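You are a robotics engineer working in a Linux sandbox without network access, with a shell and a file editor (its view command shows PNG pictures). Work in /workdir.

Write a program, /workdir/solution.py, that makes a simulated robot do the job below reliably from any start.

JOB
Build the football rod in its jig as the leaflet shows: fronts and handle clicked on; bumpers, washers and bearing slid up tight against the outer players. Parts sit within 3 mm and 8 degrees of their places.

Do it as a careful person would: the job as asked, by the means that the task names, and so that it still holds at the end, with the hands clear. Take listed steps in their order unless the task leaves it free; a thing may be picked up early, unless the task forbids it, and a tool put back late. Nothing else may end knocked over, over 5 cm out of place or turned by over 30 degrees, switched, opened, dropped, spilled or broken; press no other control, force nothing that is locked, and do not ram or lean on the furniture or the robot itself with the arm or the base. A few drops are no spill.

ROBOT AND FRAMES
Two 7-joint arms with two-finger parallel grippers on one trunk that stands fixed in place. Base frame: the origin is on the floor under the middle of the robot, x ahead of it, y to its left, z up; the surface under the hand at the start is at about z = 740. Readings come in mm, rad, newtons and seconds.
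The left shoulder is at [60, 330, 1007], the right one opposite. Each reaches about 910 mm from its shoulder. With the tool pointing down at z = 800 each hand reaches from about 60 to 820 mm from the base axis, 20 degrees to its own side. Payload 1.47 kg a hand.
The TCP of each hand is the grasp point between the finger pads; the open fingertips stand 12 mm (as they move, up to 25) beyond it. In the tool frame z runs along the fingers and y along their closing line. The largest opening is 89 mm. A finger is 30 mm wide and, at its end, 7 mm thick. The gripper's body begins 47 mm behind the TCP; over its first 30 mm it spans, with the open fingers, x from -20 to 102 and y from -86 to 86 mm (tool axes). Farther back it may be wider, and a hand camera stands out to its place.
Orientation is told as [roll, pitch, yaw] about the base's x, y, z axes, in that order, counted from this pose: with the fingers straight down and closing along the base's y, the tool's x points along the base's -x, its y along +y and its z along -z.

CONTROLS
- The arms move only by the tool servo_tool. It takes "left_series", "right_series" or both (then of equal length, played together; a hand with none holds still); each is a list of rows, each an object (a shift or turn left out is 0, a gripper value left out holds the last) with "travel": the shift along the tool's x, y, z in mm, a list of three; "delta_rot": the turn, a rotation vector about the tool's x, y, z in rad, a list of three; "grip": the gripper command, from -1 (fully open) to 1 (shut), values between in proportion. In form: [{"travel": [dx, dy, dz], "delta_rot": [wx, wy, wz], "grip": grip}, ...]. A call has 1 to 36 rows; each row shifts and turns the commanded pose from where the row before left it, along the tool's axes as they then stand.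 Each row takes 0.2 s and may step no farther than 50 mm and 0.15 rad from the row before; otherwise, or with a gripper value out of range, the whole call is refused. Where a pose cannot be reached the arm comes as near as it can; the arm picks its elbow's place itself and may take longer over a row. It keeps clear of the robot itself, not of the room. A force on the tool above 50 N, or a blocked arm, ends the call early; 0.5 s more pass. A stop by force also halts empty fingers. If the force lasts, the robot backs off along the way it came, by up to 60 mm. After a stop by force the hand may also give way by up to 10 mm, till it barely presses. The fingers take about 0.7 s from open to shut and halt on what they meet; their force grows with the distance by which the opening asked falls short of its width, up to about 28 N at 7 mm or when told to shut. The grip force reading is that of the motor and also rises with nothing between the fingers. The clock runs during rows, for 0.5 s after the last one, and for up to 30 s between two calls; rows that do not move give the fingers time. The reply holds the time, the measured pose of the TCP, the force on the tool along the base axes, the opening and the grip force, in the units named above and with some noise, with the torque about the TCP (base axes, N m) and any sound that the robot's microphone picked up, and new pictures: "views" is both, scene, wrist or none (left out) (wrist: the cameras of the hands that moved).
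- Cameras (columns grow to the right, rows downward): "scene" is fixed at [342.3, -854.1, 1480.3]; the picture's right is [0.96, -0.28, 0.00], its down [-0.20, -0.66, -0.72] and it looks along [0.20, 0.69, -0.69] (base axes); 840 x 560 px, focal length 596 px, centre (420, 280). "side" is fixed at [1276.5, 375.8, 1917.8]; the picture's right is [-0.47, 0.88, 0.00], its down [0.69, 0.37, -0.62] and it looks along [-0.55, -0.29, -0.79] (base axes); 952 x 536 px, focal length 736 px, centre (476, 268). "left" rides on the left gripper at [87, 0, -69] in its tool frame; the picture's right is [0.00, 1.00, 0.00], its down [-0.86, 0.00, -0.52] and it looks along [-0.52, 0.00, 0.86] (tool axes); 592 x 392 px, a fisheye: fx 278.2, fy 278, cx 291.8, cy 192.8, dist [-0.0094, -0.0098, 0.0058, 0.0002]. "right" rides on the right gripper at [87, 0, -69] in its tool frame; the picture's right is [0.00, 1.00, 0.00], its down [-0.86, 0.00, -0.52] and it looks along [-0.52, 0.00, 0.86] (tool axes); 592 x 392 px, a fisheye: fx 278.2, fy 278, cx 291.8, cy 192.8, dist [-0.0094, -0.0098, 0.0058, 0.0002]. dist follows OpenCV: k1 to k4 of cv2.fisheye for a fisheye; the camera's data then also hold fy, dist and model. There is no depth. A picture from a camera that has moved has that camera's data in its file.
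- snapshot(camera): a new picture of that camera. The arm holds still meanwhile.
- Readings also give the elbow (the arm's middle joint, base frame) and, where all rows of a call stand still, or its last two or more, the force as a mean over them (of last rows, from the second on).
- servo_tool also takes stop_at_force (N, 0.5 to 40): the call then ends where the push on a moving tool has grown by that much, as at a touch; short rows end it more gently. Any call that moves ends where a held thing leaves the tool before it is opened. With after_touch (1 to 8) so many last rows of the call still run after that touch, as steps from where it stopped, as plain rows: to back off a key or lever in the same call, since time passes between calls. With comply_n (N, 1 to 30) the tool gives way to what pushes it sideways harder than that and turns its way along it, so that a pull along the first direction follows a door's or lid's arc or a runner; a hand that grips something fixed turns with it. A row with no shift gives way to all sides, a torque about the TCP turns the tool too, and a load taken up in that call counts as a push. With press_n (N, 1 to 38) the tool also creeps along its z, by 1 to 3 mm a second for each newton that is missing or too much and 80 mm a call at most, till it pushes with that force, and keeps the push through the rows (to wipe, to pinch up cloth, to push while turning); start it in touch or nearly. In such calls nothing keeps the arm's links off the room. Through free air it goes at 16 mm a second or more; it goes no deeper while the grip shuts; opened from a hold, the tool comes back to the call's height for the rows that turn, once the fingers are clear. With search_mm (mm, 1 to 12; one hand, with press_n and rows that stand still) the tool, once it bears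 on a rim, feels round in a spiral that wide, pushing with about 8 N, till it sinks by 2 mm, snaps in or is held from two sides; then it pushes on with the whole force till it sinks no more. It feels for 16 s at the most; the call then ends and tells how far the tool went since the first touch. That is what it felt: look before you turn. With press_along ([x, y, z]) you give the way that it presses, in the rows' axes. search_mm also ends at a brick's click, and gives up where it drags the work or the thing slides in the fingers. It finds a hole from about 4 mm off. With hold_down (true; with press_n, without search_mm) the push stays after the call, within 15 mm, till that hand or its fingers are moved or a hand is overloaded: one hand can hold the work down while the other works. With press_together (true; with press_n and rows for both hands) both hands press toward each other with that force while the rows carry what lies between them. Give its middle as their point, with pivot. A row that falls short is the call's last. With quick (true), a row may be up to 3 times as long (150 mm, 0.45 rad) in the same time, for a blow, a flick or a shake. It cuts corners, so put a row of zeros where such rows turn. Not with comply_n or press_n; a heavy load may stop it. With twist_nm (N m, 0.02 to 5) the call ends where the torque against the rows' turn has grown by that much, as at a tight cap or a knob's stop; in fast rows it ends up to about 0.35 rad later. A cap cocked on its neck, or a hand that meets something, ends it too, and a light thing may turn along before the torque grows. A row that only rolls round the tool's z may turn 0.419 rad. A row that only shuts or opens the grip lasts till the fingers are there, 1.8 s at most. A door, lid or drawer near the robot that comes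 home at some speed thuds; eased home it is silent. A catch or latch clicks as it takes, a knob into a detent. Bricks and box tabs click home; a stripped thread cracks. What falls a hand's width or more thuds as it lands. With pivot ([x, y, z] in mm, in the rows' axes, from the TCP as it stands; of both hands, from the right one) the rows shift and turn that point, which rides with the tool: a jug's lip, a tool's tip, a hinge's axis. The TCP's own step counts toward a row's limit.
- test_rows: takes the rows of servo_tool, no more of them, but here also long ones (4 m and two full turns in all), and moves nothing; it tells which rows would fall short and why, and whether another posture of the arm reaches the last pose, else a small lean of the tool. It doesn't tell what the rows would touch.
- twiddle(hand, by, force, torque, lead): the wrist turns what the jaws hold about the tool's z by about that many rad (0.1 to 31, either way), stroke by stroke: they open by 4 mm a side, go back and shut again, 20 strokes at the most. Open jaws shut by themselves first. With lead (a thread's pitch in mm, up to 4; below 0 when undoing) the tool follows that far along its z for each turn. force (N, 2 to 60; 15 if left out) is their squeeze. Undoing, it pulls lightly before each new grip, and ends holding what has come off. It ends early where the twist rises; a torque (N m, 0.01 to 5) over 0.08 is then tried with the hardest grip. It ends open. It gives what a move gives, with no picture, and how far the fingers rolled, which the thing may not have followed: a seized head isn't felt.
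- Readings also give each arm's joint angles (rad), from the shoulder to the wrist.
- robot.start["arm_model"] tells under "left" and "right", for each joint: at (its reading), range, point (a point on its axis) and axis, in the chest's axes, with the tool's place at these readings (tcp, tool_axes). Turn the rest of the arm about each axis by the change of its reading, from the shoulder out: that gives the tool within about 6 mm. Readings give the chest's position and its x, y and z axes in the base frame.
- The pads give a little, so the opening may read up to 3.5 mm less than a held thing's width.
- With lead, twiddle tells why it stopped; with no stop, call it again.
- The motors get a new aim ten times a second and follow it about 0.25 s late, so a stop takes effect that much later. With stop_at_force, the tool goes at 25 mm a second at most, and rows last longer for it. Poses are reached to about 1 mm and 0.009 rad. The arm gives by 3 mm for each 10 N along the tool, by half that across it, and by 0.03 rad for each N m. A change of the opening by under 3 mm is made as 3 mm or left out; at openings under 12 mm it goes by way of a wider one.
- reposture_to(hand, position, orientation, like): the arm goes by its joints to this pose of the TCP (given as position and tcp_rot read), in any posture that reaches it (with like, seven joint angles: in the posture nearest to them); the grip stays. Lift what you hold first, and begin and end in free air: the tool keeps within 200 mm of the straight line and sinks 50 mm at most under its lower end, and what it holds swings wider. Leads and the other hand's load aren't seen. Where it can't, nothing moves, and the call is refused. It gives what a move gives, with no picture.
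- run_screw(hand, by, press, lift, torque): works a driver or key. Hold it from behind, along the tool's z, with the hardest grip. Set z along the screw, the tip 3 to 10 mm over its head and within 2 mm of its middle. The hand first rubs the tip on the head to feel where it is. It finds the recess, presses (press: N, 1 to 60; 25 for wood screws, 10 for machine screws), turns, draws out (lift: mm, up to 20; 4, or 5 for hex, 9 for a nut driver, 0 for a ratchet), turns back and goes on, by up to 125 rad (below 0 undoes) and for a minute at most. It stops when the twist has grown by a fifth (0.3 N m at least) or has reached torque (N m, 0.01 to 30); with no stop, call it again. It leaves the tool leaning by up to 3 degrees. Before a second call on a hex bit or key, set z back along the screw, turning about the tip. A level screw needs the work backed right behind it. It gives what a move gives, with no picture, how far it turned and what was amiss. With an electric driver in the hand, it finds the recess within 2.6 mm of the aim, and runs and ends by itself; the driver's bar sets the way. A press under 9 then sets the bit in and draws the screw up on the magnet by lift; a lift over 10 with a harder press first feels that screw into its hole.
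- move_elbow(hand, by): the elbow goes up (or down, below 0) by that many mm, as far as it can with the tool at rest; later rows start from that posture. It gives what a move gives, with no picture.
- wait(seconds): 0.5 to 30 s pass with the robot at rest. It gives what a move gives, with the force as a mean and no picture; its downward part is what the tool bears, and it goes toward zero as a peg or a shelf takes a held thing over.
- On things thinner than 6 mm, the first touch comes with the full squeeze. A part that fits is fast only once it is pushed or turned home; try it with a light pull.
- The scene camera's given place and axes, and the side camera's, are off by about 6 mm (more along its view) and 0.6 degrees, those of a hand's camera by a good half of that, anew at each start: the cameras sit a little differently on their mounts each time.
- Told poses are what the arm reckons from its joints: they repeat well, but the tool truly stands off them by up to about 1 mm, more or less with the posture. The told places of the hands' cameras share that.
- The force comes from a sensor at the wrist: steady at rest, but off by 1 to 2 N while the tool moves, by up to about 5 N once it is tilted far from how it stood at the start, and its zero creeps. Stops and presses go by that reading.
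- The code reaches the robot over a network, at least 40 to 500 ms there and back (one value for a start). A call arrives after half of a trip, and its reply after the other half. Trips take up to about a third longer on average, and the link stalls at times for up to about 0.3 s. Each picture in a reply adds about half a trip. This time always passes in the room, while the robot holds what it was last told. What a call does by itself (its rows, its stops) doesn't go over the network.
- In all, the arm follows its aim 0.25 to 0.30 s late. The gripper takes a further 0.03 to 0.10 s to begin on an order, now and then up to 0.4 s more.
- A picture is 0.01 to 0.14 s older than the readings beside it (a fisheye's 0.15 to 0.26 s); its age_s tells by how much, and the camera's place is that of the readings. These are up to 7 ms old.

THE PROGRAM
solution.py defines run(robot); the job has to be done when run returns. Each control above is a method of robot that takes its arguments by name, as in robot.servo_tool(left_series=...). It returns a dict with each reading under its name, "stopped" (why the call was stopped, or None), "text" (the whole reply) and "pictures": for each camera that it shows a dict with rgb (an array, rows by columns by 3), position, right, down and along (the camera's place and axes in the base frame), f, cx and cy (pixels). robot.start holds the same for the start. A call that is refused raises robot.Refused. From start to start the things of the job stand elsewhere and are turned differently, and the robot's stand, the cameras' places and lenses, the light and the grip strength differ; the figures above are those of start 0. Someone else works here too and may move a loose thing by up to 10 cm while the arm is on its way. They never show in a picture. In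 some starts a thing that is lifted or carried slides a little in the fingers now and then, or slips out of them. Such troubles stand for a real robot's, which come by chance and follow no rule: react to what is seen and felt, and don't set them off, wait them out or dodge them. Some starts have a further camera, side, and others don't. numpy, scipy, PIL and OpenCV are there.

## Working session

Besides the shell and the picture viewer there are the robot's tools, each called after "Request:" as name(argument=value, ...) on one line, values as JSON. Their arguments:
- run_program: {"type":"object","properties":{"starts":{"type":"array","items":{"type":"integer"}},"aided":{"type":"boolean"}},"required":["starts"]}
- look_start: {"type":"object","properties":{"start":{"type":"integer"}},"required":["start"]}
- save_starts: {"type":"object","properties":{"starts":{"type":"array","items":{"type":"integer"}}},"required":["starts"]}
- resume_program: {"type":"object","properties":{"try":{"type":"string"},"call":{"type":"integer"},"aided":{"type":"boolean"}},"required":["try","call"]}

Start 0 reads:
time_s: 0.0
left_position: [449.4, 111.2, 1038.0]
left_tcp_rot: [0.0, 0.0, 0.0]
left_wrist_force: [0.0, 0.0, 0.0]
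left_moment: [0.0, 0.0, 0.0]
left_width: 88.8
left_grip_force: 0.1
left_joint angles: [0.476, -0.11, 0.035, 1.958, 0.003, 1.293, -2.632]
left_elbow: [76.9, 319.0, 1304.0]
right_position: [357.4, -160.1, 1094.1]
right_tcp_rot: [0.0, 0.0, 0.0]
right_wrist_force: [0.0, 0.0, 0.0]
right_moment: [0.0, 0.0, 0.0]
right_width: 88.8
right_grip_force: 0.1
right_joint angles: [1.117, -0.517, -0.44, 2.105, -0.213, 1.513, -2.4]
right_elbow: [35.0, -433.0, 1284.9]
chest position: [-0.1, -0.0, 1006.9]
chest axes: [[1.0, 0.0, 0.0], [0.0, 1.0, 0.0], [0.0, 0.0, 1.0]]
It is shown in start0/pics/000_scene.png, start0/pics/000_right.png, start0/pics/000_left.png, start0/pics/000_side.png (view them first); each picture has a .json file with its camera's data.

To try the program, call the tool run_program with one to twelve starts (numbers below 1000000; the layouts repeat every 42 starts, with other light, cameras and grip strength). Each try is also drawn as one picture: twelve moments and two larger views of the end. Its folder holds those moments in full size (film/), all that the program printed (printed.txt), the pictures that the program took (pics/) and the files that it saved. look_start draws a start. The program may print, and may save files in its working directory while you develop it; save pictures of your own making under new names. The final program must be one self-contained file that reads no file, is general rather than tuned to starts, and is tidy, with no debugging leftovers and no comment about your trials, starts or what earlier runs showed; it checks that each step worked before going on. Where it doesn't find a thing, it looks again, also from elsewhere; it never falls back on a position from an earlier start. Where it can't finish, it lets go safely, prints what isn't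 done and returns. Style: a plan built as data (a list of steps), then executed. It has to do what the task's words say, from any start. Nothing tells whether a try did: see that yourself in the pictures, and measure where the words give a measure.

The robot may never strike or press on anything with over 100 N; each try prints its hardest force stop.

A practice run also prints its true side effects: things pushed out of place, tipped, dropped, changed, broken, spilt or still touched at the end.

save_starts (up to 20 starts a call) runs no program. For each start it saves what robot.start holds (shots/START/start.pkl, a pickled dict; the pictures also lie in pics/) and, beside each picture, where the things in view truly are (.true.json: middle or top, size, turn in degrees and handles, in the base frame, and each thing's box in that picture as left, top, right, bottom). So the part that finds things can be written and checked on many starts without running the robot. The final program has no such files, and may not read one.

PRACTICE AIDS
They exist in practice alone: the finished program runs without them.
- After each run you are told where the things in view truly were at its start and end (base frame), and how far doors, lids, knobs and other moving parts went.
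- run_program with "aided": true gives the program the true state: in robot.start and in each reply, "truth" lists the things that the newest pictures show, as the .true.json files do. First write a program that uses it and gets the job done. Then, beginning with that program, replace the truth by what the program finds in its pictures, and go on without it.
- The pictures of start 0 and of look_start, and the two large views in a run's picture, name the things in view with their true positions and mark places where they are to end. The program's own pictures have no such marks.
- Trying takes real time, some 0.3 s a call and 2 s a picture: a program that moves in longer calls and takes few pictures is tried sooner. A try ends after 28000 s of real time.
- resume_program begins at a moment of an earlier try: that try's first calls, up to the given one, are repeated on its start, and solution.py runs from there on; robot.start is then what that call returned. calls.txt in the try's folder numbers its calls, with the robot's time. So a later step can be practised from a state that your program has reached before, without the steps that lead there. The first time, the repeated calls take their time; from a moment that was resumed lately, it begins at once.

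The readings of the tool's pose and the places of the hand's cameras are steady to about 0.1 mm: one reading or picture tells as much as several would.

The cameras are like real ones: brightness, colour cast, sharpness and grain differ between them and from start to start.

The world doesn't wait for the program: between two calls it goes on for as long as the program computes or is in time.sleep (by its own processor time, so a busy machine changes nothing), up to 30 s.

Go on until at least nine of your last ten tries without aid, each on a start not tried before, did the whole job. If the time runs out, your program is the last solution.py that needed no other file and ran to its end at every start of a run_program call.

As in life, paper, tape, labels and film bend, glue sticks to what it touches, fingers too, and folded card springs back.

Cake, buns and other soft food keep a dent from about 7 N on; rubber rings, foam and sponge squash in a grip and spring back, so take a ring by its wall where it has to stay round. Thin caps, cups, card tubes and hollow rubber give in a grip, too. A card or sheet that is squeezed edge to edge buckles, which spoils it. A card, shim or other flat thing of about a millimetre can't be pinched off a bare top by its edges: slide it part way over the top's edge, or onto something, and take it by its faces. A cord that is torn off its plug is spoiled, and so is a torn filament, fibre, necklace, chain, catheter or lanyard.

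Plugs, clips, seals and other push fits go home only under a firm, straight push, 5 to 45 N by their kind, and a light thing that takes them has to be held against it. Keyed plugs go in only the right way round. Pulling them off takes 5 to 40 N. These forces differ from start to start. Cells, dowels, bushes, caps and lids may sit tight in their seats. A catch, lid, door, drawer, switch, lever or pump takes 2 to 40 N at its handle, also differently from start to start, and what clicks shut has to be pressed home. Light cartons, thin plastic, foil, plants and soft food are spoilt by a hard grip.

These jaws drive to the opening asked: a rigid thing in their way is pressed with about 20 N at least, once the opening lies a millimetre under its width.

```bash
cd /workdir; ls -laR . | head -60; cat start0/pics/*.json; nproc; free -g; python3 -c "import cv2, numpy, scipy; print(cv2.__version__, numpy.__version__, scipy.__version__)"; pip list 2>/dev/null
```

```text
.:
total 16
drwxr-xr-x  4 agent agent 4096 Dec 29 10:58 .
drwxr-xr-x 22 root  root  4096 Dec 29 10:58 ..
drwxr-xr-x  2 agent agent 4096 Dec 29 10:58 pics
drwxr-xr-x  3 agent agent 4096 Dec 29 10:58 start0

./pics:
total 8
drwxr-xr-x 2 agent agent 4096 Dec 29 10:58 .
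drwxr-xr-x 4 agent agent 4096 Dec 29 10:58 ..

./start0:
total 12
drwxr-xr-x 3 agent agent 4096 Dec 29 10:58 .
drwxr-xr-x 4 agent agent 4096 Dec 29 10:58 ..
drwxr-xr-x 2 agent agent 4096 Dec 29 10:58 pics

./start0/pics:
total 1972
drwxr-xr-x 2 agent agent   4096 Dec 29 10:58 .
drwxr-xr-x 3 agent agent   4096 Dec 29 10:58 ..
-rw-r--r-- 1 agent agent    271 Jan  1  1970 000_left.json
-rw-r--r-- 1 agent agent 349977 Jan  1  1970 000_left.png
-rw-r--r-- 1 agent agent    270 Jan  1  1970 000_right.json
-rw-r--r-- 1 agent agent 293583 Jan  1  1970 000_right.png
-rw-r--r-- 1 agent agent    197 Jan  1  1970 000_scene.json
-rw-r--r-- 1 agent agent 705467 Jan  1  1970 000_scene.png
-rw-r--r-- 1 agent agent    196 Jan  1  1970 000_side.json
-rw-r--r-- 1 agent agent 638701 Jan  1  1970 000_side.png
{"position": [362.7, 111.1, 1107.2], "right": [-0.0005, 1.0, -0.0002], "down": [0.8556, 0.0005, 0.5177], "along": [0.5177, 0.0001, -0.8556], "f": 278.2, "cx": 291.8, "cy": 192.8, "fy": 278.0, "dist": [-0.0094, -0.0098, 0.0058, 0.0002], "model": "fisheye", "age_s": 0.206}{"position": [270.1, -159.2, 1162.9], "right": [-0.0002, 1.0, -0.0013], "down": [0.8561, 0.0008, 0.517], "along": [0.517, -0.001, -0.8561], "f": 278.2, "cx": 291.8, "cy": 192.8, "fy": 278.0, "dist": [-0.0094, -0.0098, 0.0058, 0.0002], "model": "fisheye", "age_s": 0.157}{"position": [342.3, -854.1, 1480.3], "right": [0.9593, -0.2825, 0.0], "down": [-0.1953, -0.6631, -0.7226], "along": [0.2041, 0.6932, -0.6913], "f": 595.7, "cx": 420.0, "cy": 280.0, "age_s": 0.112}{"position": [1276.5, 375.8, 1917.8], "right": [-0.4698, 0.8828, 0.0], "down": [0.6932, 0.3689, -0.6191], "along": [-0.5466, -0.2909, -0.7853], "f": 736.3, "cx": 476.0, "cy": 268.0, "age_s": 0.11}2
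               total        used        free      shared  buff/cache   available
Mem:               3           0           3           0           0           3
Swap:              0           0           0
4.12.0 2.3.5 1.16.1
```

View /workdir/start0/pics/000_scene.png

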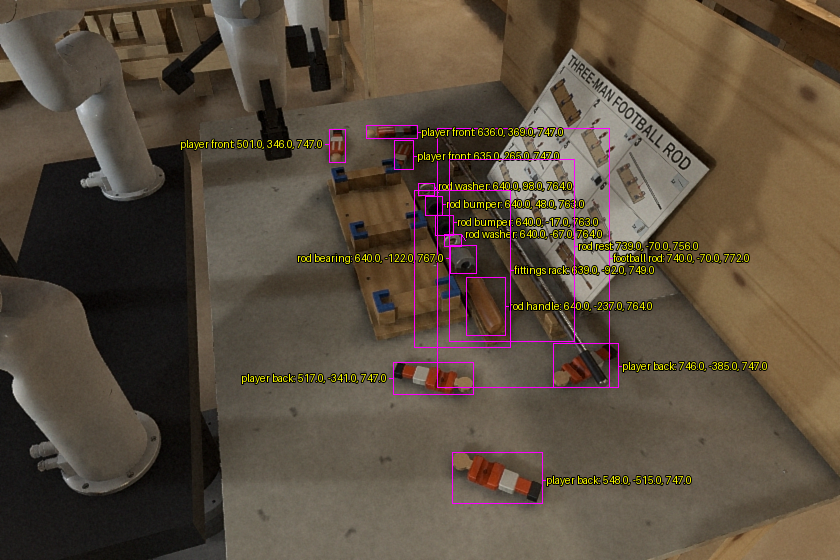

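View /workdir/start0/pics/000_side.png

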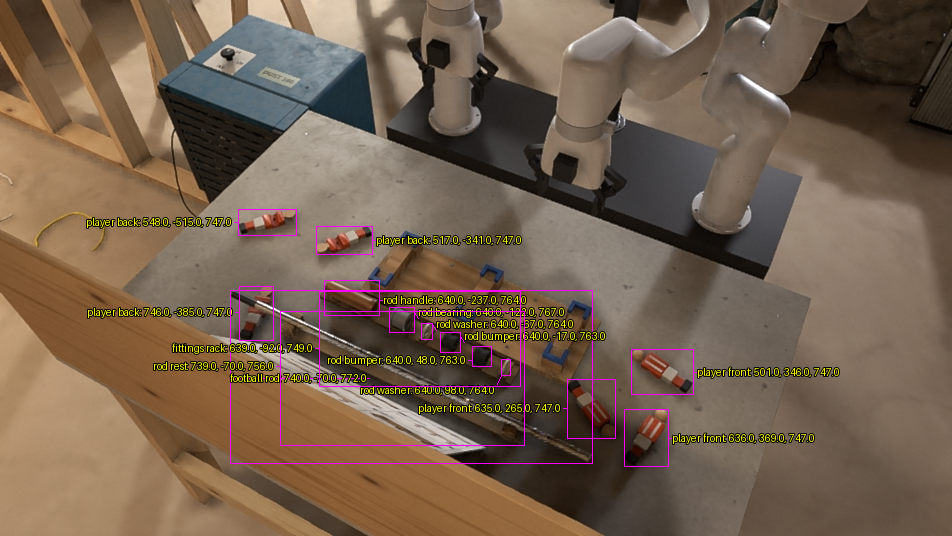

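View /workdir/start0/pics/000_left.png

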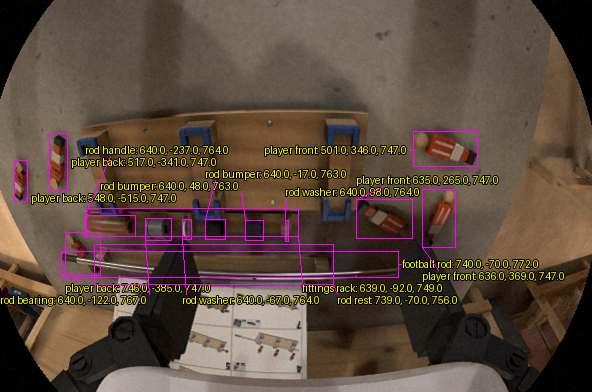

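View /workdir/start0/pics/000_right.png

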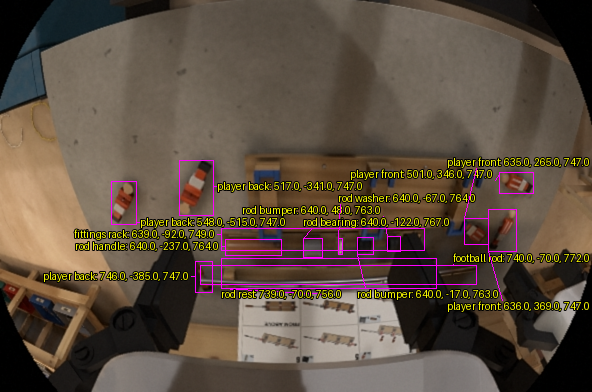

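Request:
save_starts(starts=[0,1,2,3,4,5,6,7,8,9,10,11,12,13,14,15,16,17,18,19])

```text
shots/0: start.pkl, pics/000_scene.true.json, pics/000_right.true.json, pics/000_left.true.json, pics/000_side.true.json
shots/1: start.pkl, pics/000_scene.true.json, pics/000_right.true.json, pics/000_left.true.json, pics/000_side.true.json
shots/2: start.pkl, pics/000_scene.true.json, pics/000_right.true.json, pics/000_left.true.json, pics/000_side.true.json
shots/3: start.pkl, pics/000_scene.true.json, pics/000_right.true.json, pics/000_left.true.json, pics/000_side.true.json
shots/4: start.pkl, pics/000_scene.true.json, pics/000_right.true.json, pics/000_left.true.json, pics/000_side.true.json
shots/5: start.pkl, pics/000_scene.true.json, pics/000_right.true.json, pics/000_left.true.json, pics/000_side.true.json
shots/6: start.pkl, pics/000_scene.true.json, pics/000_right.true.json, pics/000_left.true.json, pics/000_side.true.json
shots/7: start.pkl, pics/000_scene.true.json, pics/000_right.true.json, pics/000_left.true.json, pics/000_side.true.json
shots/8: start.pkl, pics/000_scene.true.json, pics/000_right.true.json, pics/000_left.true.json, pics/000_side.true.json
shots/9: start.pkl, pics/000_scene.true.json, pics/000_right.true.json, pics/000_left.true.json, pics/000_side.true.json
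shots/10: start.pkl, pics/000_scene.true.json, pics/000_right.true.json, pics/000_left.true.json, pics/000_side.true.json
shots/11: start.pkl, pics/000_scene.true.json, pics/000_right.true.json, pics/000_left.true.json, pics/000_side.true.json
shots/12: start.pkl, pics/000_scene.true.json, pics/000_right.true.json, pics/000_left.true.json, pics/000_side.true.json
shots/13: start.pkl, pics/000_scene.true.json, pics/000_right.true.json, pics/000_left.true.json, pics/000_side.true.json
shots/14: start.pkl, pics/000_scene.true.json, pics/000_right.true.json, pics/000_left.true.json, pics/000_side.true.json
shots/15: start.pkl, pics/000_scene.true.json, pics/000_right.true.json, pics/000_left.true.json, pics/000_side.true.json
shots/16: start.pkl, pics/000_scene.true.json, pics/000_right.true.json, pics/000_left.true.json, pics/000_side.true.json
shots/17: start.pkl, pics/000_scene.true.json, pics/000_right.true.json, pics/000_left.true.json, pics/000_side.true.json
shots/18: start.pkl, pics/000_scene.true.json, pics/000_right.true.json, pics/000_left.true.json, pics/000_side.true.json
shots/19: start.pkl, pics/000_scene.true.json, pics/000_right.true.json, pics/000_left.true.json, pics/000_side.true.json
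```

Request:
look_start(start=1)

```text
time_s: 0.0
left_position: [450.3, 107.0, 1049.5]
left_tcp_rot: [0.0, 0.0, 0.002]
left_wrist_force: [0.0, 0.0, 0.0]
left_moment: [0.0, 0.0, 0.0]
left_width: 88.8
left_grip_force: 0.1
left_joint angles: [0.478, -0.101, 0.038, 1.916, 0.003, 1.326, -2.625]
left_elbow: [79.0, 318.0, 1303.9]
right_position: [423.9, -185.4, 1066.9]
right_tcp_rot: [0.002, -0.002, 0.0]
right_wrist_force: [0.0, 0.0, 0.0]
right_moment: [0.0, 0.0, 0.0]
right_width: 88.8
right_grip_force: 0.1
right_joint angles: [1.438, -0.497, -0.833, 2.046, -0.363, 1.452, -2.429]
right_elbow: [84.0, -443.0, 1281.1]
chest position: [0.0, -0.0, 1007.0]
chest axes: [[1.0, 0.0004, 0.0], [-0.0004, 1.0, 0.0], [0.0, 0.0, 1.0]]
pictures: runs/002_start1/pics/000_scene.png, runs/002_start1/pics/000_right.png, runs/002_start1/pics/000_left.png, runs/002_start1/pics/000_side.png
```

```bash
cd /workdir; ls shots/0/pics; cat shots/0/pics/000_scene.true.json; echo; python3 -c "
import pickle
d=pickle.load(open('shots/0/start.pkl','rb'))
for k,v in d.items():
    if k=='pictures':
        for c,p in v.items(): print(c,{a:(b if a!='rgb' else b.shape) for a,b in p.items()})
    else: print(k,repr(v))
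"
```

```text
000_left.json
000_left.png
000_left.true.json
000_right.json
000_right.png
000_right.true.json
000_scene.json
000_scene.png
000_scene.true.json
000_side.json
000_side.png
000_side.true.json
{"time_s": 0.0, "things": [{"name": "player back", "centre": [746.0, -385.0, 747.0], "size": [34.0, 120.0, 15.0], "yaw": 106.0, "tilt": 0, "foot_top_z": [740.0, 755.0], "box": [553, 343, 618, 387]}, {"name": "player back", "centre": [517.0, -341.0, 747.0], "size": [34.0, 120.0, 15.0], "yaw": -123.0, "tilt": 0, "foot_top_z": [740.0, 755.0], "box": [393, 362, 473, 394]}, {"name": "player back", "centre": [548.0, -515.0, 747.0], "size": [34.0, 120.0, 15.0], "yaw": 50.0, "tilt": 0, "foot_top_z": [740.0, 755.0], "box": [452, 452, 542, 503]}, {"name": "football rod", "centre": [740.0, -70.0, 772.0], "size": [16.0, 16.0, 740.0], "yaw": -179.0, "tilt": 90, "foot_top_z": [764.0, 780.0], "box": [437, 128, 609, 387]}, {"name": "rod washer", "centre": [640.0, 98.0, 764.0], "size": [32.0, 32.0, 4.0], "yaw": -180.0, "tilt": 90, "foot_top_z": [747.0, 781.0], "box": [418, 183, 434, 195]}, {"name": "rod bumper", "centre": [640.0, 48.0, 763.0], "size": [30.0, 30.0, 25.0], "yaw": -180.0, "tilt": 90, "foot_top_z": [747.0, 779.0], "box": [425, 196, 442, 215]}, {"name": "rod bumper", "centre": [640.0, -17.0, 763.0], "size": [30.0, 30.0, 25.0], "yaw": -180.0, "tilt": 90, "foot_top_z": [747.0, 779.0], "box": [435, 215, 453, 235]}, {"name": "rod washer", "centre": [640.0, -67.0, 764.0], "size": [32.0, 32.0, 4.0], "yaw": -180.0, "tilt": 90, "foot_top_z": [747.0, 781.0], "box": [444, 234, 461, 246]}, {"name": "rod bearing", "centre": [640.0, -122.0, 767.0], "size": [38.0, 38.0, 33.0], "yaw": -180.0, "tilt": 90, "foot_top_z": [747.0, 787.0], "box": [450, 245, 476, 273]}, {"name": "player front", "centre":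 [501.0, 346.0, 747.0], "size": [34.0, 120.0, 14.0], "yaw": 167.0, "tilt": 0, "foot_top_z": [740.0, 754.0], "box": [329, 129, 345, 162]}, {"name": "player front", "centre": [635.0, 265.0, 747.0], "size": [34.0, 120.0, 14.0], "yaw": -30.0, "tilt": 0, "foot_top_z": [740.0, 754.0], "box": [394, 140, 413, 169]}, {"name": "player front", "centre": [636.0, 369.0, 747.0], "size": [34.0, 120.0, 14.0], "yaw": 80.0, "tilt": 0, "foot_top_z": [740.0, 754.0], "box": [366, 125, 417, 138]}, {"name": "rod handle", "centre": [640.0, -237.0, 764.0], "size": [32.0, 32.0, 110.0], "yaw": -180.0, "tilt": 90, "foot_top_z": [747.0, 781.0], "box": [466, 277, 505, 335]}, {"name": "fittings rack", "centre": [639.0, -92.0, 749.0], "size": [420.0, 40.0, 18.0], "yaw": -90.0, "tilt": 0, "foot_top_z": [740.0, 758.0], "box": [414, 190, 510, 347]}, {"name": "rod rest", "centre": [739.0, -70.0, 756.0], "size": [500.0, 40.0, 33.0], "yaw": -89.0, "tilt": 0, "foot_top_z": [740.0, 773.0], "box": [449, 159, 574, 341]}]}
stopped None
text 'time_s: 0.0\nleft_position: [449.4, 111.2, 1038.0]\nleft_tcp_rot: [0.0, 0.0, 0.0]\nleft_wrist_force: [0.0, 0.0, 0.0]\nleft_moment: [0.0, 0.0, 0.0]\nleft_width: 88.8\nleft_grip_force: 0.1\nleft_joint angles: [0.476, -0.11, 0.035, 1.958, 0.003, 1.293, -2.632]\nleft_elbow: [76.9, 319.0, 1304.0]\nright_position: [357.4, -160.1, 1094.1]\nright_tcp_rot: [0.0, 0.0, 0.0]\nright_wrist_force: [0.0, 0.0, 0.0]\nright_moment: [0.0, 0.0, 0.0]\nright_width: 88.8\nright_grip_force: 0.1\nright_joint angles: [1.117, -0.517, -0.44, 2.105, -0.213, 1.513, -2.4]\nright_elbow: [35.0, -433.0, 1284.9]\nchest position: [-0.1, -0.0, 1006.9]\nchest axes: [[1.0, 0.0, 0.0], [0.0, 1.0, 0.0], [0.0, 0.0, 1.0]]'
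time_s 0.0
left_position [449.4, 111.2, 1038.0]
left_tcp_rot [0.0, 0.0, 0.0]
left_wrist_force [0.0, 0.0, 0.0]
left_moment [0.0, 0.0, 0.0]
left_width 88.8
left_grip_force 0.1
left_joint angles [0.476, -0.11, 0.035, 1.958, 0.003, 1.293, -2.632]
left_elbow [76.9, 319.0, 1304.0]
right_position [357.4, -160.1, 1094.1]
right_tcp_rot [0.0, 0.0, 0.0]
right_wrist_force [0.0, 0.0, 0.0]
right_moment [0.0, 0.0, 0.0]
right_width 88.8
right_grip_force 0.1
right_joint angles [1.117, -0.517, -0.44, 2.105, -0.213, 1.513, -2.4]
right_elbow [35.0, -433.0, 1284.9]
chest position [-0.1, -0.0, 1006.9]
chest axes [[1.0, 0.0, 0.0], [0.0, 1.0, 0.0], [0.0, 0.0, 1.0]]
scene {'position': array([ 342.3, -854.1, 1480.3]), 'right': array([ 0.9593, -0.2825,  0.    ]), 'down': array([-0.1953, -0.6631, -0.7226]), 'along': array([ 0.2041,  0.6932, -0.6913]), 'f': 595.7, 'cx': 420.0, 'cy': 280.0, 'age_s': 0.112, 'rgb': (560, 840, 3)}
right {'position': array([ 270.1, -159.2, 1162.9]), 'right': array([-2.0e-04,  1.0e+00, -1.3e-03]), 'down': array([8.561e-01, 8.000e-04, 5.170e-01]), 'along': array([ 0.517 , -0.001 , -0.8561]), 'f': 278.2, 'cx': 291.8, 'cy': 192.8, 'fy': 278.0, 'dist': array([-0.0094, -0.0098,  0.0058,  0.0002]), 'model': 'fisheye', 'age_s': 0.157, 'rgb': (392, 592, 3)}
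left {'position': array([ 362.7,  111.1, 1107.2]), 'right': array([-5.e-04,  1.e+00, -2.e-04]), 'down': array([8.556e-01, 5.000e-04, 5.177e-01]), 'along': array([ 5.177e-01,  1.000e-04, -8.556e-01]), 'f': 278.2, 'cx': 291.8, 'cy': 192.8, 'fy': 278.0, 'dist': array([-0.0094, -0.0098,  0.0058,  0.0002]), 'model': 'fisheye', 'age_s': 0.206, 'rgb': (392, 592, 3)}
side {'position': array([1276.5,  375.8, 1917.8]), 'right': array([-0.4698,  0.8828,  0.    ]), 'down': array([ 0.6932,  0.3689, -0.6191]), 'along': array([-0.5466, -0.2909, -0.7853]), 'f': 736.3, 'cx': 476.0, 'cy': 268.0, 'age_s': 0.11, 'rgb': (536, 952, 3)}
arm_model {'left': {'at': [0.47595, -0.11065, 0.03421, 1.95826, 0.00384, 1.29346, -2.63248], 'range': [[-3.05433, 3.05433], [-2.02458, 2.05949], [-3.05433, 3.05433], [-0.05236, 3.15905], [-3.05433, 3.05433], [-1.65806, 3.10669], [-3.05433, 3.05433]], 'point': [[60.0, 330.0, 0.0], [60.0, 330.0, 0.0], [31.2, 344.8, 291.2], [76.8, 319.3, 297.0], [382.8, 148.2, 277.9], [382.8, 148.2, 277.9], [449.2, 111.2, 180.9]], 'axis': [[0.0, 0.0, -1.0], [0.4582, 0.8888, 0.0], [0.0981, -0.0506, -0.9939], [0.4881, 0.8728, 0.0038], [-0.84, 0.4686, 0.2734], [0.4872, 0.8733, 0.0002], [-0.0004, 0.0001, 1.0]], 'slides': [False, False, False, False, False, False, False], 'tcp': [449.3, 111.2, 31.1], 'tool_axes': [[-1.0, -0.0001, -0.0004], [-0.0001, 1.0, -0.0001], [0.0004, -0.0001, -1.0]]}, 'right': {'at': [1.11649, -0.51662, -0.43982, 2.10504, -0.21258, 1.51337, -2.4007], 'range': [[-3.05433, 3.05433], [-2.02458, 2.05949], [-3.05433, 3.05433], [-0.05236, 3.15905], [-3.05433, 3.05433], [-1.65806, 3.10669], [-3.05433, 3.05433]], 'point': [[60.0, -330.0, 0.0], [60.0, -330.0, 0.0], [-3.5, -460.0, 254.8], [34.7, -432.7, 278.2], [301.3, -211.1, 334.0], [301.3, -211.1, 334.0], [357.4, -159.8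, 236.9]], 'axis': [[0.0, 0.0, 1.0], [-0.8986, 0.4388, 0.0], [-0.2167, -0.4438, 0.8695], [-0.6507, 0.7297, 0.2102], [0.7367, 0.6737, -0.0581], [-0.6748, 0.738, -0.0004], [-0.0003, -0.0008, -1.0]], 'slides': [False, False, False, False, False, False, False], 'tcp': [357.3, -160.0, 87.1], 'tool_axes': [[-1.0, 0.0002, 0.0003], [0.0002, 1.0, -0.0008], [-0.0003, -0.0008, -1.0]]}}
```

View /workdir/runs/002_start1/pics/000_scene.png

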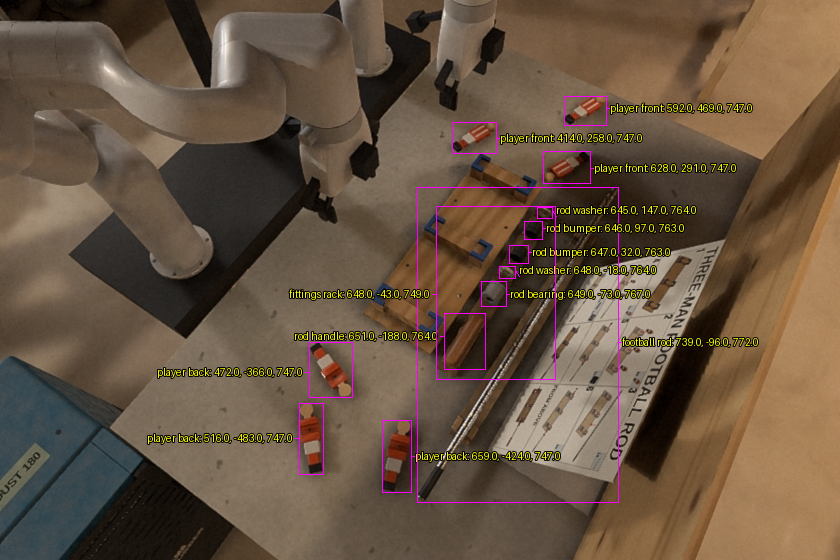

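```bash
cd /workdir; mkdir -p tmp; python3 -c "
import cv2, numpy as np
ims=[cv2.imread(f'shots/{i}/pics/000_scene.png') for i in range(20)]
ims=[cv2.resize(i,(630,420),interpolation=cv2.INTER_AREA) for i in ims]
for k in range(2):
    cv2.imwrite(f'tmp/m{k}.png',np.vstack([np.hstack(ims[k*9+r*3:k*9+r*3+3]) for r in range(3)]))
im=cv2.imread('shots/0/pics/000_scene.png')
cv2.imwrite('tmp/a.png',cv2.resize(im[30:420,300:720],None,fx=3,fy=3,interpolation=cv2.INTER_CUBIC))
"
python3 - <<'E'
import json,glob
for i in range(20):
    T={}
    for f in glob.glob(f'/workdir/shots/{i}/pics/*.true.json'):
        for t in json.load(open(f))['things']:
            T[(t['name'],tuple(t['centre']))]=t
    print(i)
    for k in sorted(T): 
        t=T[k]; print('   ',t['name'],t['centre'],t['size'],t['yaw'],t['tilt'], [x for x in t if x not in('name','centre','size','yaw','tilt','foot_top_z','box')] or '') if i<4 else None
E
```

```text
0
    fittings rack [639.0, -92.0, 749.0] [420.0, 40.0, 18.0] -90.0 0 
    football rod [740.0, -70.0, 772.0] [16.0, 16.0, 740.0] -179.0 90 
    player back [517.0, -341.0, 747.0] [34.0, 120.0, 15.0] -123.0 0 
    player back [548.0, -515.0, 747.0] [34.0, 120.0, 15.0] 50.0 0 
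    player back [746.0, -385.0, 747.0] [34.0, 120.0, 15.0] 106.0 0 
    player front [501.0, 346.0, 747.0] [34.0, 120.0, 14.0] 167.0 0 
    player front [635.0, 265.0, 747.0] [34.0, 120.0, 14.0] -30.0 0 
    player front [636.0, 369.0, 747.0] [34.0, 120.0, 14.0] 80.0 0 
    rod bearing [640.0, -122.0, 767.0] [38.0, 38.0, 33.0] -180.0 90 
    rod bumper [640.0, -17.0, 763.0] [30.0, 30.0, 25.0] -180.0 90 
    rod bumper [640.0, 48.0, 763.0] [30.0, 30.0, 25.0] -180.0 90 
    rod handle [640.0, -237.0, 764.0] [32.0, 32.0, 110.0] -180.0 90 
    rod rest [739.0, -70.0, 756.0] [500.0, 40.0, 33.0] -89.0 0 
    rod washer [640.0, -67.0, 764.0] [32.0, 32.0, 4.0] -180.0 90 
    rod washer [640.0, 98.0, 764.0] [32.0, 32.0, 4.0] -180.0 90 
1
    fittings rack [648.0, -43.0, 749.0] [420.0, 40.0, 18.0] -89.0 0 
    football rod [739.0, -96.0, 772.0] [16.0, 16.0, 740.0] 179.0 90 
    player back [472.0, -366.0, 747.0] [34.0, 120.0, 15.0] -111.0 0 
    player back [516.0, -483.0, 747.0] [34.0, 120.0, 15.0] 46.0 0 
    player back [659.0, -424.0, 747.0] [34.0, 120.0, 15.0] 19.0 0 
    player front [414.0, 258.0, 747.0] [34.0, 120.0, 14.0] -20.0 0 
    player front [592.0, 469.0, 747.0] [34.0, 120.0, 14.0] -20.0 0 
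    player front [628.0, 291.0, 747.0] [34.0, 120.0, 14.0] 156.0 0 
    rod bearing [649.0, -73.0, 767.0] [38.0, 38.0, 33.0] -179.0 90 
    rod bumper [646.0, 97.0, 763.0] [30.0, 30.0, 25.0] -179.0 90 
    rod bumper [647.0, 32.0, 763.0] [30.0, 30.0, 25.0] -179.0 90 
    rod handle [651.0, -188.0, 764.0] [32.0, 32.0, 110.0] -179.0 90 
    rod washer [645.0, 147.0, 764.0] [32.0, 32.0, 4.0] -179.0 90 
    rod washer [648.0, -18.0, 764.0] [32.0, 32.0, 4.0] -179.0 90 
2
    fittings rack [649.0, 109.0, 749.0] [420.0, 40.0, 18.0] -92.0 0 
    football rod [730.0, 62.0, 772.0] [16.0, 16.0, 740.0] -179.0 90 
    player back [315.0, -155.0, 747.0] [34.0, 120.0, 15.0] -111.0 0 
    player back [479.0, -384.0, 747.0] [34.0, 120.0, 15.0] 122.0 0 
    player back [630.0, -250.0, 747.0] [34.0, 120.0, 15.0] -142.0 0 
    player front [367.0, 239.0, 747.0] [34.0, 120.0, 14.0] -75.0 0 
    player front [457.0, 451.0, 747.0] [34.0, 120.0, 14.0] 122.0 0 
    player front [660.0, 475.0, 747.0] [34.0, 120.0, 14.0] -2.0 0 
    rod bearing [650.0, 79.0, 767.0] [38.0, 38.0, 33.0] 178.0 90 
    rod bumper [653.0, 184.0, 763.0] [30.0, 30.0, 25.0] 178.0 90 
    rod bumper [655.0, 249.0, 763.0] [30.0, 30.0, 25.0] 178.0 90 
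    rod handle [645.0, -36.0, 764.0] [32.0, 32.0, 110.0] 178.0 90 
    rod rest [729.0, 62.0, 756.0] [500.0, 40.0, 33.0] -89.0 0 
    rod washer [651.0, 134.0, 764.0] [32.0, 32.0, 4.0] 178.0 90 
    rod washer [657.0, 299.0, 764.0] [32.0, 32.0, 4.0] 178.0 90 
3
    fittings rack [654.0, -3.0, 749.0] [420.0, 40.0, 18.0] -85.0 0 
    football rod [732.0, 43.0, 772.0] [16.0, 16.0, 740.0] 179.0 90 
    player back [326.0, -215.0, 747.0] [34.0, 120.0, 15.0] -15.0 0 
    player back [431.0, -164.0, 747.0] [34.0, 120.0, 15.0] 20.0 0 
    player back [695.0, -304.0, 747.0] [34.0, 120.0, 15.0] -70.0 0 
    player front [368.0, 282.0, 747.0] [34.0, 120.0, 14.0] -31.0 0 
    player front [623.0, 410.0, 747.0] [34.0, 120.0, 14.0] 22.0 0 
    player front [628.0, 572.0, 747.0] [34.0, 120.0, 14.0] -129.0 0 
    rod bearing [658.0, -33.0, 767.0] [38.0, 38.0, 33.0] -175.0 90 
    rod bumper [642.0, 136.0, 763.0] [30.0, 30.0, 25.0] -175.0 90 
    rod bumper [648.0, 71.0, 763.0] [30.0, 30.0, 25.0] -175.0 90 
    rod handle [667.0, -148.0, 764.0] [32.0, 32.0, 110.0] -175.0 90 
    rod rest [732.0, 43.0, 756.0] [500.0, 40.0, 33.0] -91.0 0 
    rod washer [638.0, 186.0, 764.0] [32.0, 32.0, 4.0] -175.0 90 
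    rod washer [653.0, 22.0, 764.0] [32.0, 32.0, 4.0] -175.0 90 
4
5
6
7
8
9
10
11
12
13
14
15
16
17
18
19
```

View /workdir/tmp/m0.png

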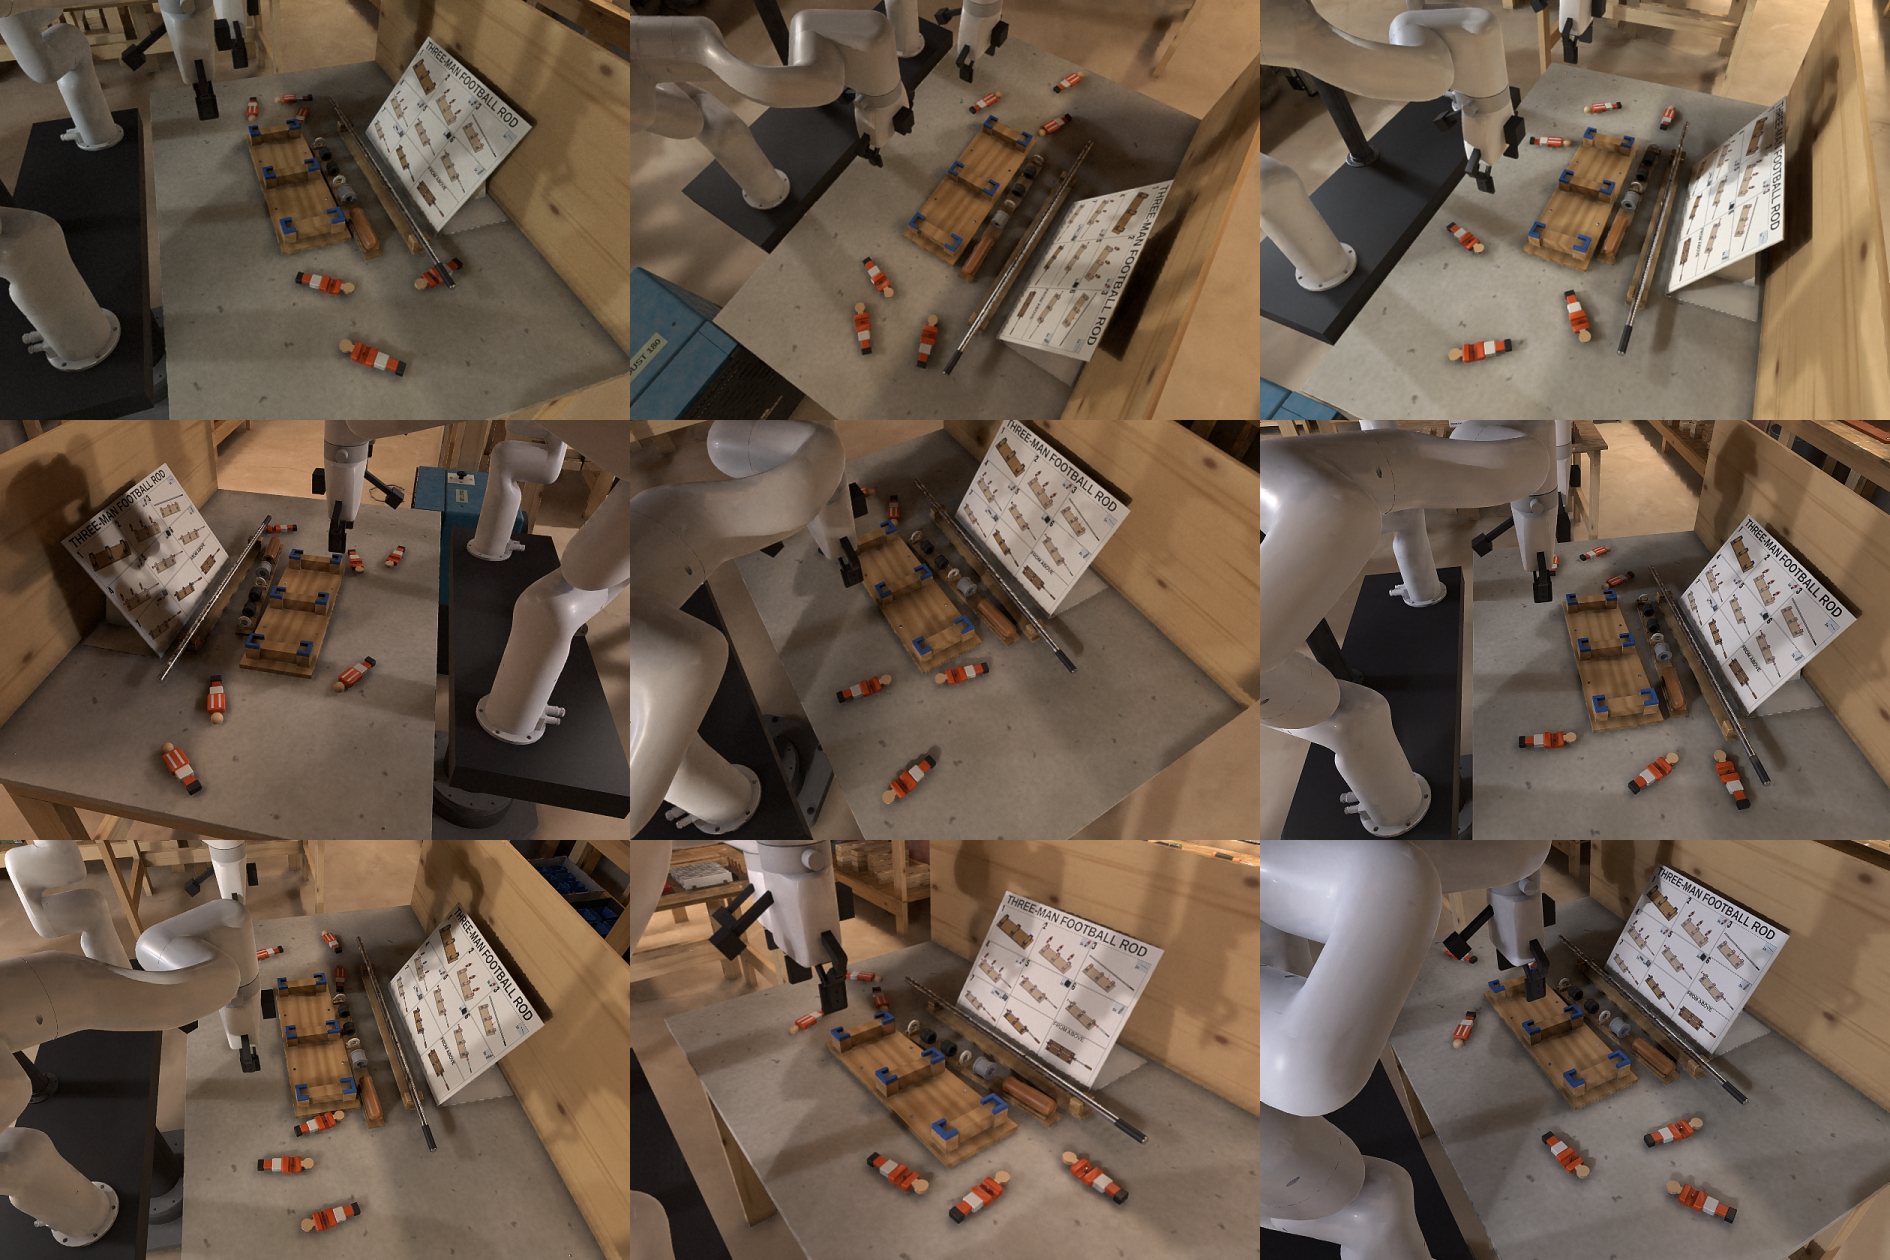

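View /workdir/tmp/a.png

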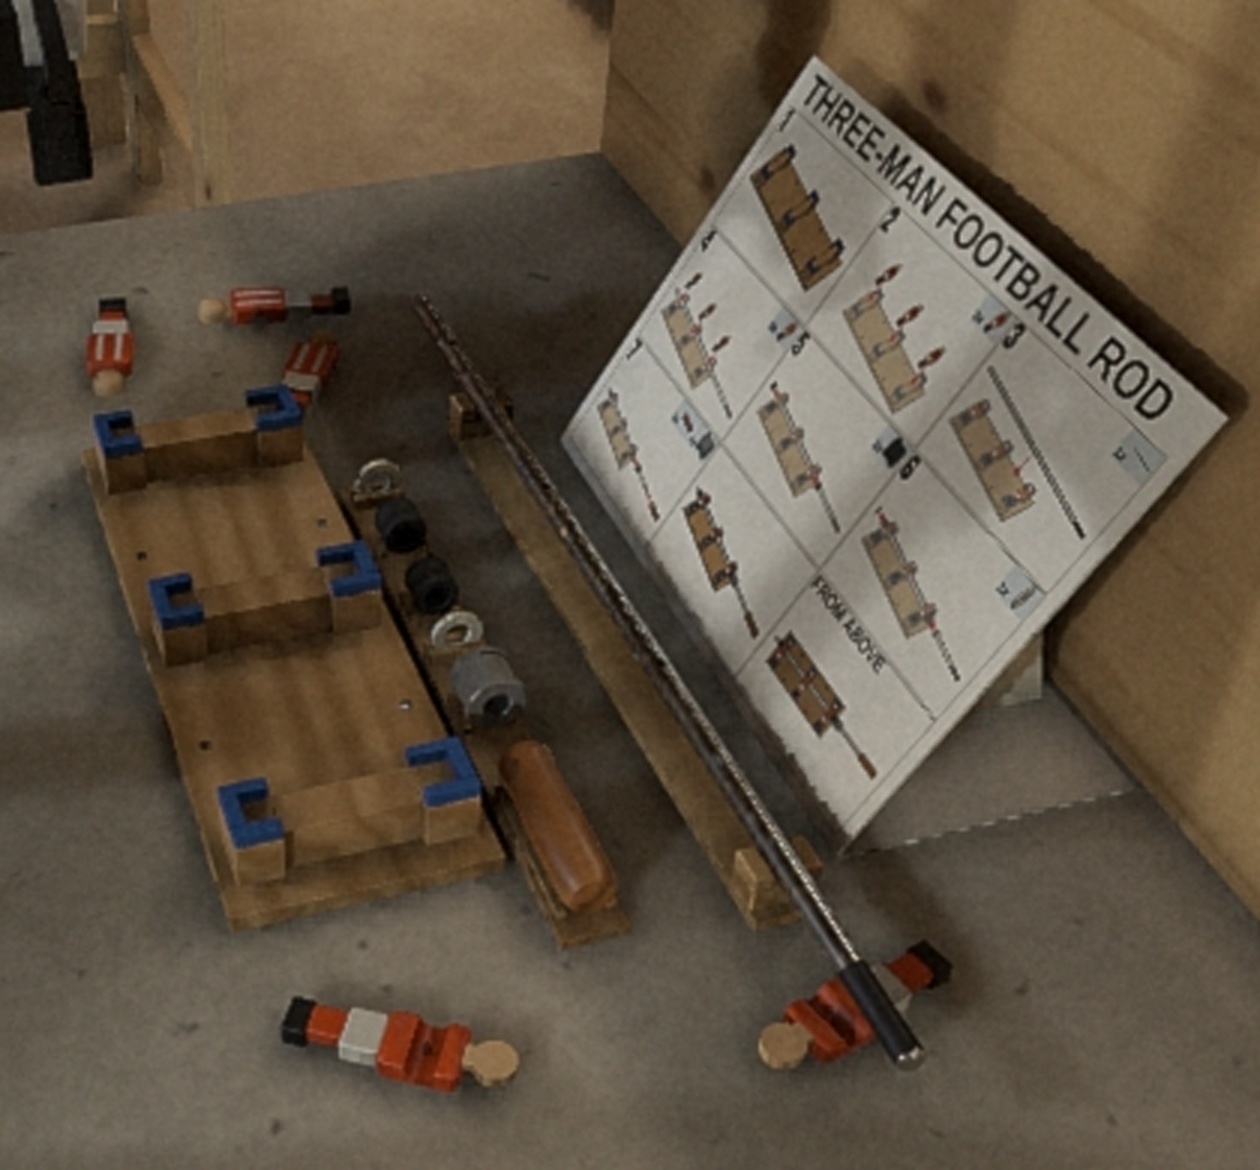

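```bash
cd /workdir; cat > lib0.py <<'E'
import numpy as np, cv2
from scipy.spatial.transform import Rotation as Rot
R0=np.diag([-1.,1,-1])
def rpy(r,p,y): return Rot.from_euler('xyz',[r,p,y]).as_matrix()@R0
class Bot:
    def __init__(s,robot):
        s.r=robot; s.last=robot.start
    def pose(s,h):
        return np.array(s.last[h+'_position'],float), rpy(*s.last[h+'_tcp_rot'])
    def rows(s,p0,Ra,p1,Rb,step=40,rstep=.14,grip=None):
        rv=Rot.from_matrix(Ra.T@Rb).as_rotvec()
        n=max(1,int(np.ceil(max(np.linalg.norm(p1-p0)/step,np.linalg.norm(rv)/rstep))))
        out=[];R=Ra
        for i in range(n):
            row={'travel':(R.T@((p1-p0)/n)).tolist(),'delta_rot':(rv/n).tolist()}
            if grip is not None: row['grip']=grip
            out.append(row); R=R@Rot.from_rotvec(rv/n).as_matrix()
        return out
    def move(s,h,p,R=None,step=40,grip=None,**kw):
        p0,Ra=s.pose(h)
        rows=s.rows(p0,Ra,np.array(p,float),Ra if R is None else R,step,grip=grip)
        for i in range(0,len(rows),36):
            s.last=s.r.servo_tool(**{h+'_series':rows[i:i+36]},**kw)
            if s.last['stopped']: print('stopped',s.last['stopped']);break
        q,Rq=s.pose(h)
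        print(h,'->',np.round(p,1),'err',np.round(q-p,1),'F',s.last[h+'_wrist_force'],'w',s.last[h+'_width'])
        return s.last
    def grip(s,h,g):
        s.last=s.r.servo_tool(**{h+'_series':[{'grip':g}]})
        print(h,'grip',g,s.last[h+'_width'],s.last[h+'_grip_force'])
    def snap(s,c):
        s.last=s.r.snapshot(camera=c); return s.last['pictures'][c]
E
cat > mk.sh <<'E'
#!/bin/bash
cat "$@" > /workdir/solution.py
E
chmod +x mk.sh
cat > e1.py <<'E'
def run(robot):
    b=Bot(robot)
    print(robot.start.get('truth'))
    b.move('left',[420,330,1040])
    # leaflet
    for y in (-190,-90,10):
        for (x,z) in ((770,1010),(740,920)):
            b.move('right',[x,y,z],rpy(0,-0.85,0))
            b.snap('right')
    b.move('right',[600,-90,1000],rpy(0,0,0))
    for y in (-220,-70,80):
        b.move('right',[560,y,880],rpy(0,0,0)); b.snap('right')
        b.move('right',[680,y,850],rpy(0,0,0)); b.snap('right')
    b.move('right',[545,-341,900],rpy(0,0,0))
    b.move('right',[545,-341,800],rpy(0,0,0)); b.snap('right')
    b.move('right',[545,-341,900],rpy(0,0,0))
    b.move('left',[540,346,800],rpy(0,0,0)); b.snap('left')
    print(b.last['text'])
E
./mk.sh lib0.py e1.py
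```

```text
(no output)
```

Request:
run_program(starts=[0], aided=true)

```text
start 0: the program crashed; ended at 5 s after 3 calls; force stops 0; side effects: none; picture: runs/003_start0/film.png
truly, at the start (base frame, mm): player back middle [746.0, -385.0, 747.0], turned 106.0 degrees; player back middle [517.0, -341.0, 747.0], turned -123.0 degrees; player back middle [548.0, -515.0, 747.0], turned 50.0 degrees; football rod middle [740.0, -70.0, 772.0], turned -179.0 degrees; rod washer middle [640.0, 98.0, 764.0], turned -180.0 degrees; rod bumper middle [640.0, 48.0, 763.0], turned -180.0 degrees; rod bumper middle [640.0, -17.0, 763.0], turned -180.0 degrees; rod washer middle [640.0, -67.0, 764.0], turned -180.0 degrees; rod bearing middle [640.0, -122.0, 767.0], turned -180.0 degrees; player front middle [501.0, 346.0, 747.0], turned 167.0 degrees; player front middle [635.0, 265.0, 747.0], turned -30.0 degrees; player front middle [636.0, 369.0, 747.0], turned 80.0 degrees; rod handle middle [640.0, -237.0, 764.0], turned -180.0 degrees; fittings rack middle [639.0, -92.0, 749.0], turned -90.0 degrees; rod rest middle [739.0, -70.0, 756.0], turned -89.0 degrees
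truly, at the end (base frame, mm): player back middle [746.0, -385.0, 747.0], turned 106.0 degrees; player back middle [517.0, -341.0, 747.0], turned -123.0 degrees; player back middle [548.0, -515.0, 747.0], turned 50.0 degrees; football rod middle [740.0, -70.0, 772.0], turned -179.0 degrees; rod washer middle [640.0, 98.0, 764.0], turned -180.0 degrees; rod bumper middle [640.0, 48.0, 763.0], turned -180.0 degrees; rod bumper middle [640.0, -17.0, 763.0], turned -180.0 degrees; rod washer middle [640.0, -67.0, 764.0], turned -180.0 degrees; rod bearing middle [640.0, -122.0, 767.0], turned -180.0 degrees; player front middle [501.0, 346.0, 747.0], turned 167.0 degrees; player front middle [635.0, 265.0, 747.0], turned -30.0 degrees; player front middle [636.0, 369.0, 747.0], turned 80.0 degrees; rod handle middle [640.0, -237.0, 764.0], turned -180.0 degrees; football rod leaflet middle [884.0, -75.0, 873.0], turned -90.0 degrees; rod rest middle [739.0, -70.0, 756.0], turned -89.0 degrees; fittings rack middle [639.0, -92.0, 749.0], turned -90.0 degrees
755.0]}, {'name': 'football rod', 'centre': [740.0, -70.0, 772.0], 'size': [16.0, 16.0, 740.0], 'yaw': -179.0, 'tilt': 90, 'foot_top_z': [764.0, 780.0]}, {'name': 'rod washer', 'centre': [640.0, 98.0, 764.0], 'size': [32.0, 32.0, 4.0], 'yaw': -180.0, 'tilt': 90, 'foot_top_z': [747.0, 781.0]}, {'name': 'rod bumper', 'centre': [640.0, 48.0, 763.0], 'size': [30.0, 30.0, 25.0], 'yaw': -180.0, 'tilt': 90, 'foot_top_z': [747.0, 779.0]}, {'name': 'rod bumper', 'centre': [640.0, -17.0, 763.0], 'size': [30.0, 30.0, 25.0], 'yaw': -180.0, 'tilt': 90, 'foot_top_z': [747.0, 779.0]}, {'name': 'rod washer', 'centre': [640.0, -67.0, 764.0], 'size': [32.0, 32.0, 4.0], 'yaw': -180.0, 'tilt': 90, 'foot_top_z': [747.0, 781.0]}, {'name':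 'rod bearing', 'centre': [640.0, -122.0, 767.0], 'size': [38.0, 38.0, 33.0], 'yaw': -180.0, 'tilt': 90, 'foot_top_z': [747.0, 787.0]}, {'name': 'player front', 'centre': [501.0, 346.0, 747.0], 'size': [34.0, 120.0, 14.0], 'yaw': 167.0, 'tilt': 0, 'foot_top_z': [740.0, 754.0]}, {'name': 'player front', 'centre': [635.0, 265.0, 747.0], 'size': [34.0, 120.0, 14.0], 'yaw': -30.0, 'tilt': 0, 'foot_top_z': [740.0, 754.0]}, {'name': 'player front', 'centre': [636.0, 369.0, 747.0], 'size': [34.0, 120.0, 14.0], 'yaw': 80.0, 'tilt': 0, 'foot_top_z': [740.0, 754.0]}, {'name': 'rod handle', 'centre': [640.0, -237.0, 764.0], 'size': [32.0, 32.0, 110.0], 'yaw': -180.0, 'tilt': 90, 'foot_top_z': [747.0, 781.0]}, {'name': 'fittings rack', 'centre': [639.0, -92.0, 749.0], 'size': [420.0, 40.0, 18.0], 'yaw': -90.0, 'tilt': 0, 'foot_top_z': [740.0, 758.0]}, {'name': 'rod rest', 'centre': [739.0, -70.0, 756.0], 'size': [500.0, 40.0, 33.0], 'yaw': -89.0, 'tilt': 0, 'foot_top_z': [740.0, 773.0]}]
left -> [ 420  330 1040] err [-0.8  0.2 -0.4] F [-0.1, 0.0, 0.1] w 88.8
right -> [ 770 -190 1010] err [-0.5 -0.3 -0.5] F [0.1, 0.0, 0.3] w 88.8
Traceback (most recent call last):
  File "solution.py", line 40, in run
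    b.move('right',[x,y,z],rpy(0,-0.85,0))
    ~~~~~~^^^^^^^^^^^^^^^^^^^^^^^^^^^^^^^^
  File "solution.py", line 20, in move
    p0,Ra=s.pose(h)
          ~~~~~~^^^
  File "solution.py", line 9, in pose
    return np.array(s.last[h+'_position'],float), rpy(*s.last[h+'_tcp_rot'])
                    ~~~~~~^^^^^^^^^^^^^^^
KeyError: 'right_position'
```

```bash
cd /workdir; sed -i "s/s.last=s.r.snapshot(camera=c); return s.last\['pictures'\]\[c\]/r=s.r.snapshot(camera=c); print({k:v for k,v in r.items() if k not in ('pictures','truth')}) if not hasattr(s,'q') else 0; s.q=1; return r['pictures'][c]/" lib0.py; sed -i "/truth/d" e1.py; ./mk.sh lib0.py e1.py; ls -R runs/003_start0 | head -30; cat runs/003_start0/calls.txt
```

```text
runs/003_start0:
calls.txt
film
film.png
pics
printed.txt
solution.py

runs/003_start0/film:
00_0s.png
01_0s.png
02_0s.png
03_5s.png
04_5s.png
05_5s.png
06_5s.png
07_5s.png
08_5s.png
09_5s.png
10_5s.png
11_5s.png

runs/003_start0/pics:
000_left.json
000_left.png
000_right.json
000_right.png
000_scene.json
000_scene.png
000_side.json
1 1.9 s servo_tool
2 4.9 s servo_tool
3 5.0 s snapshot
```

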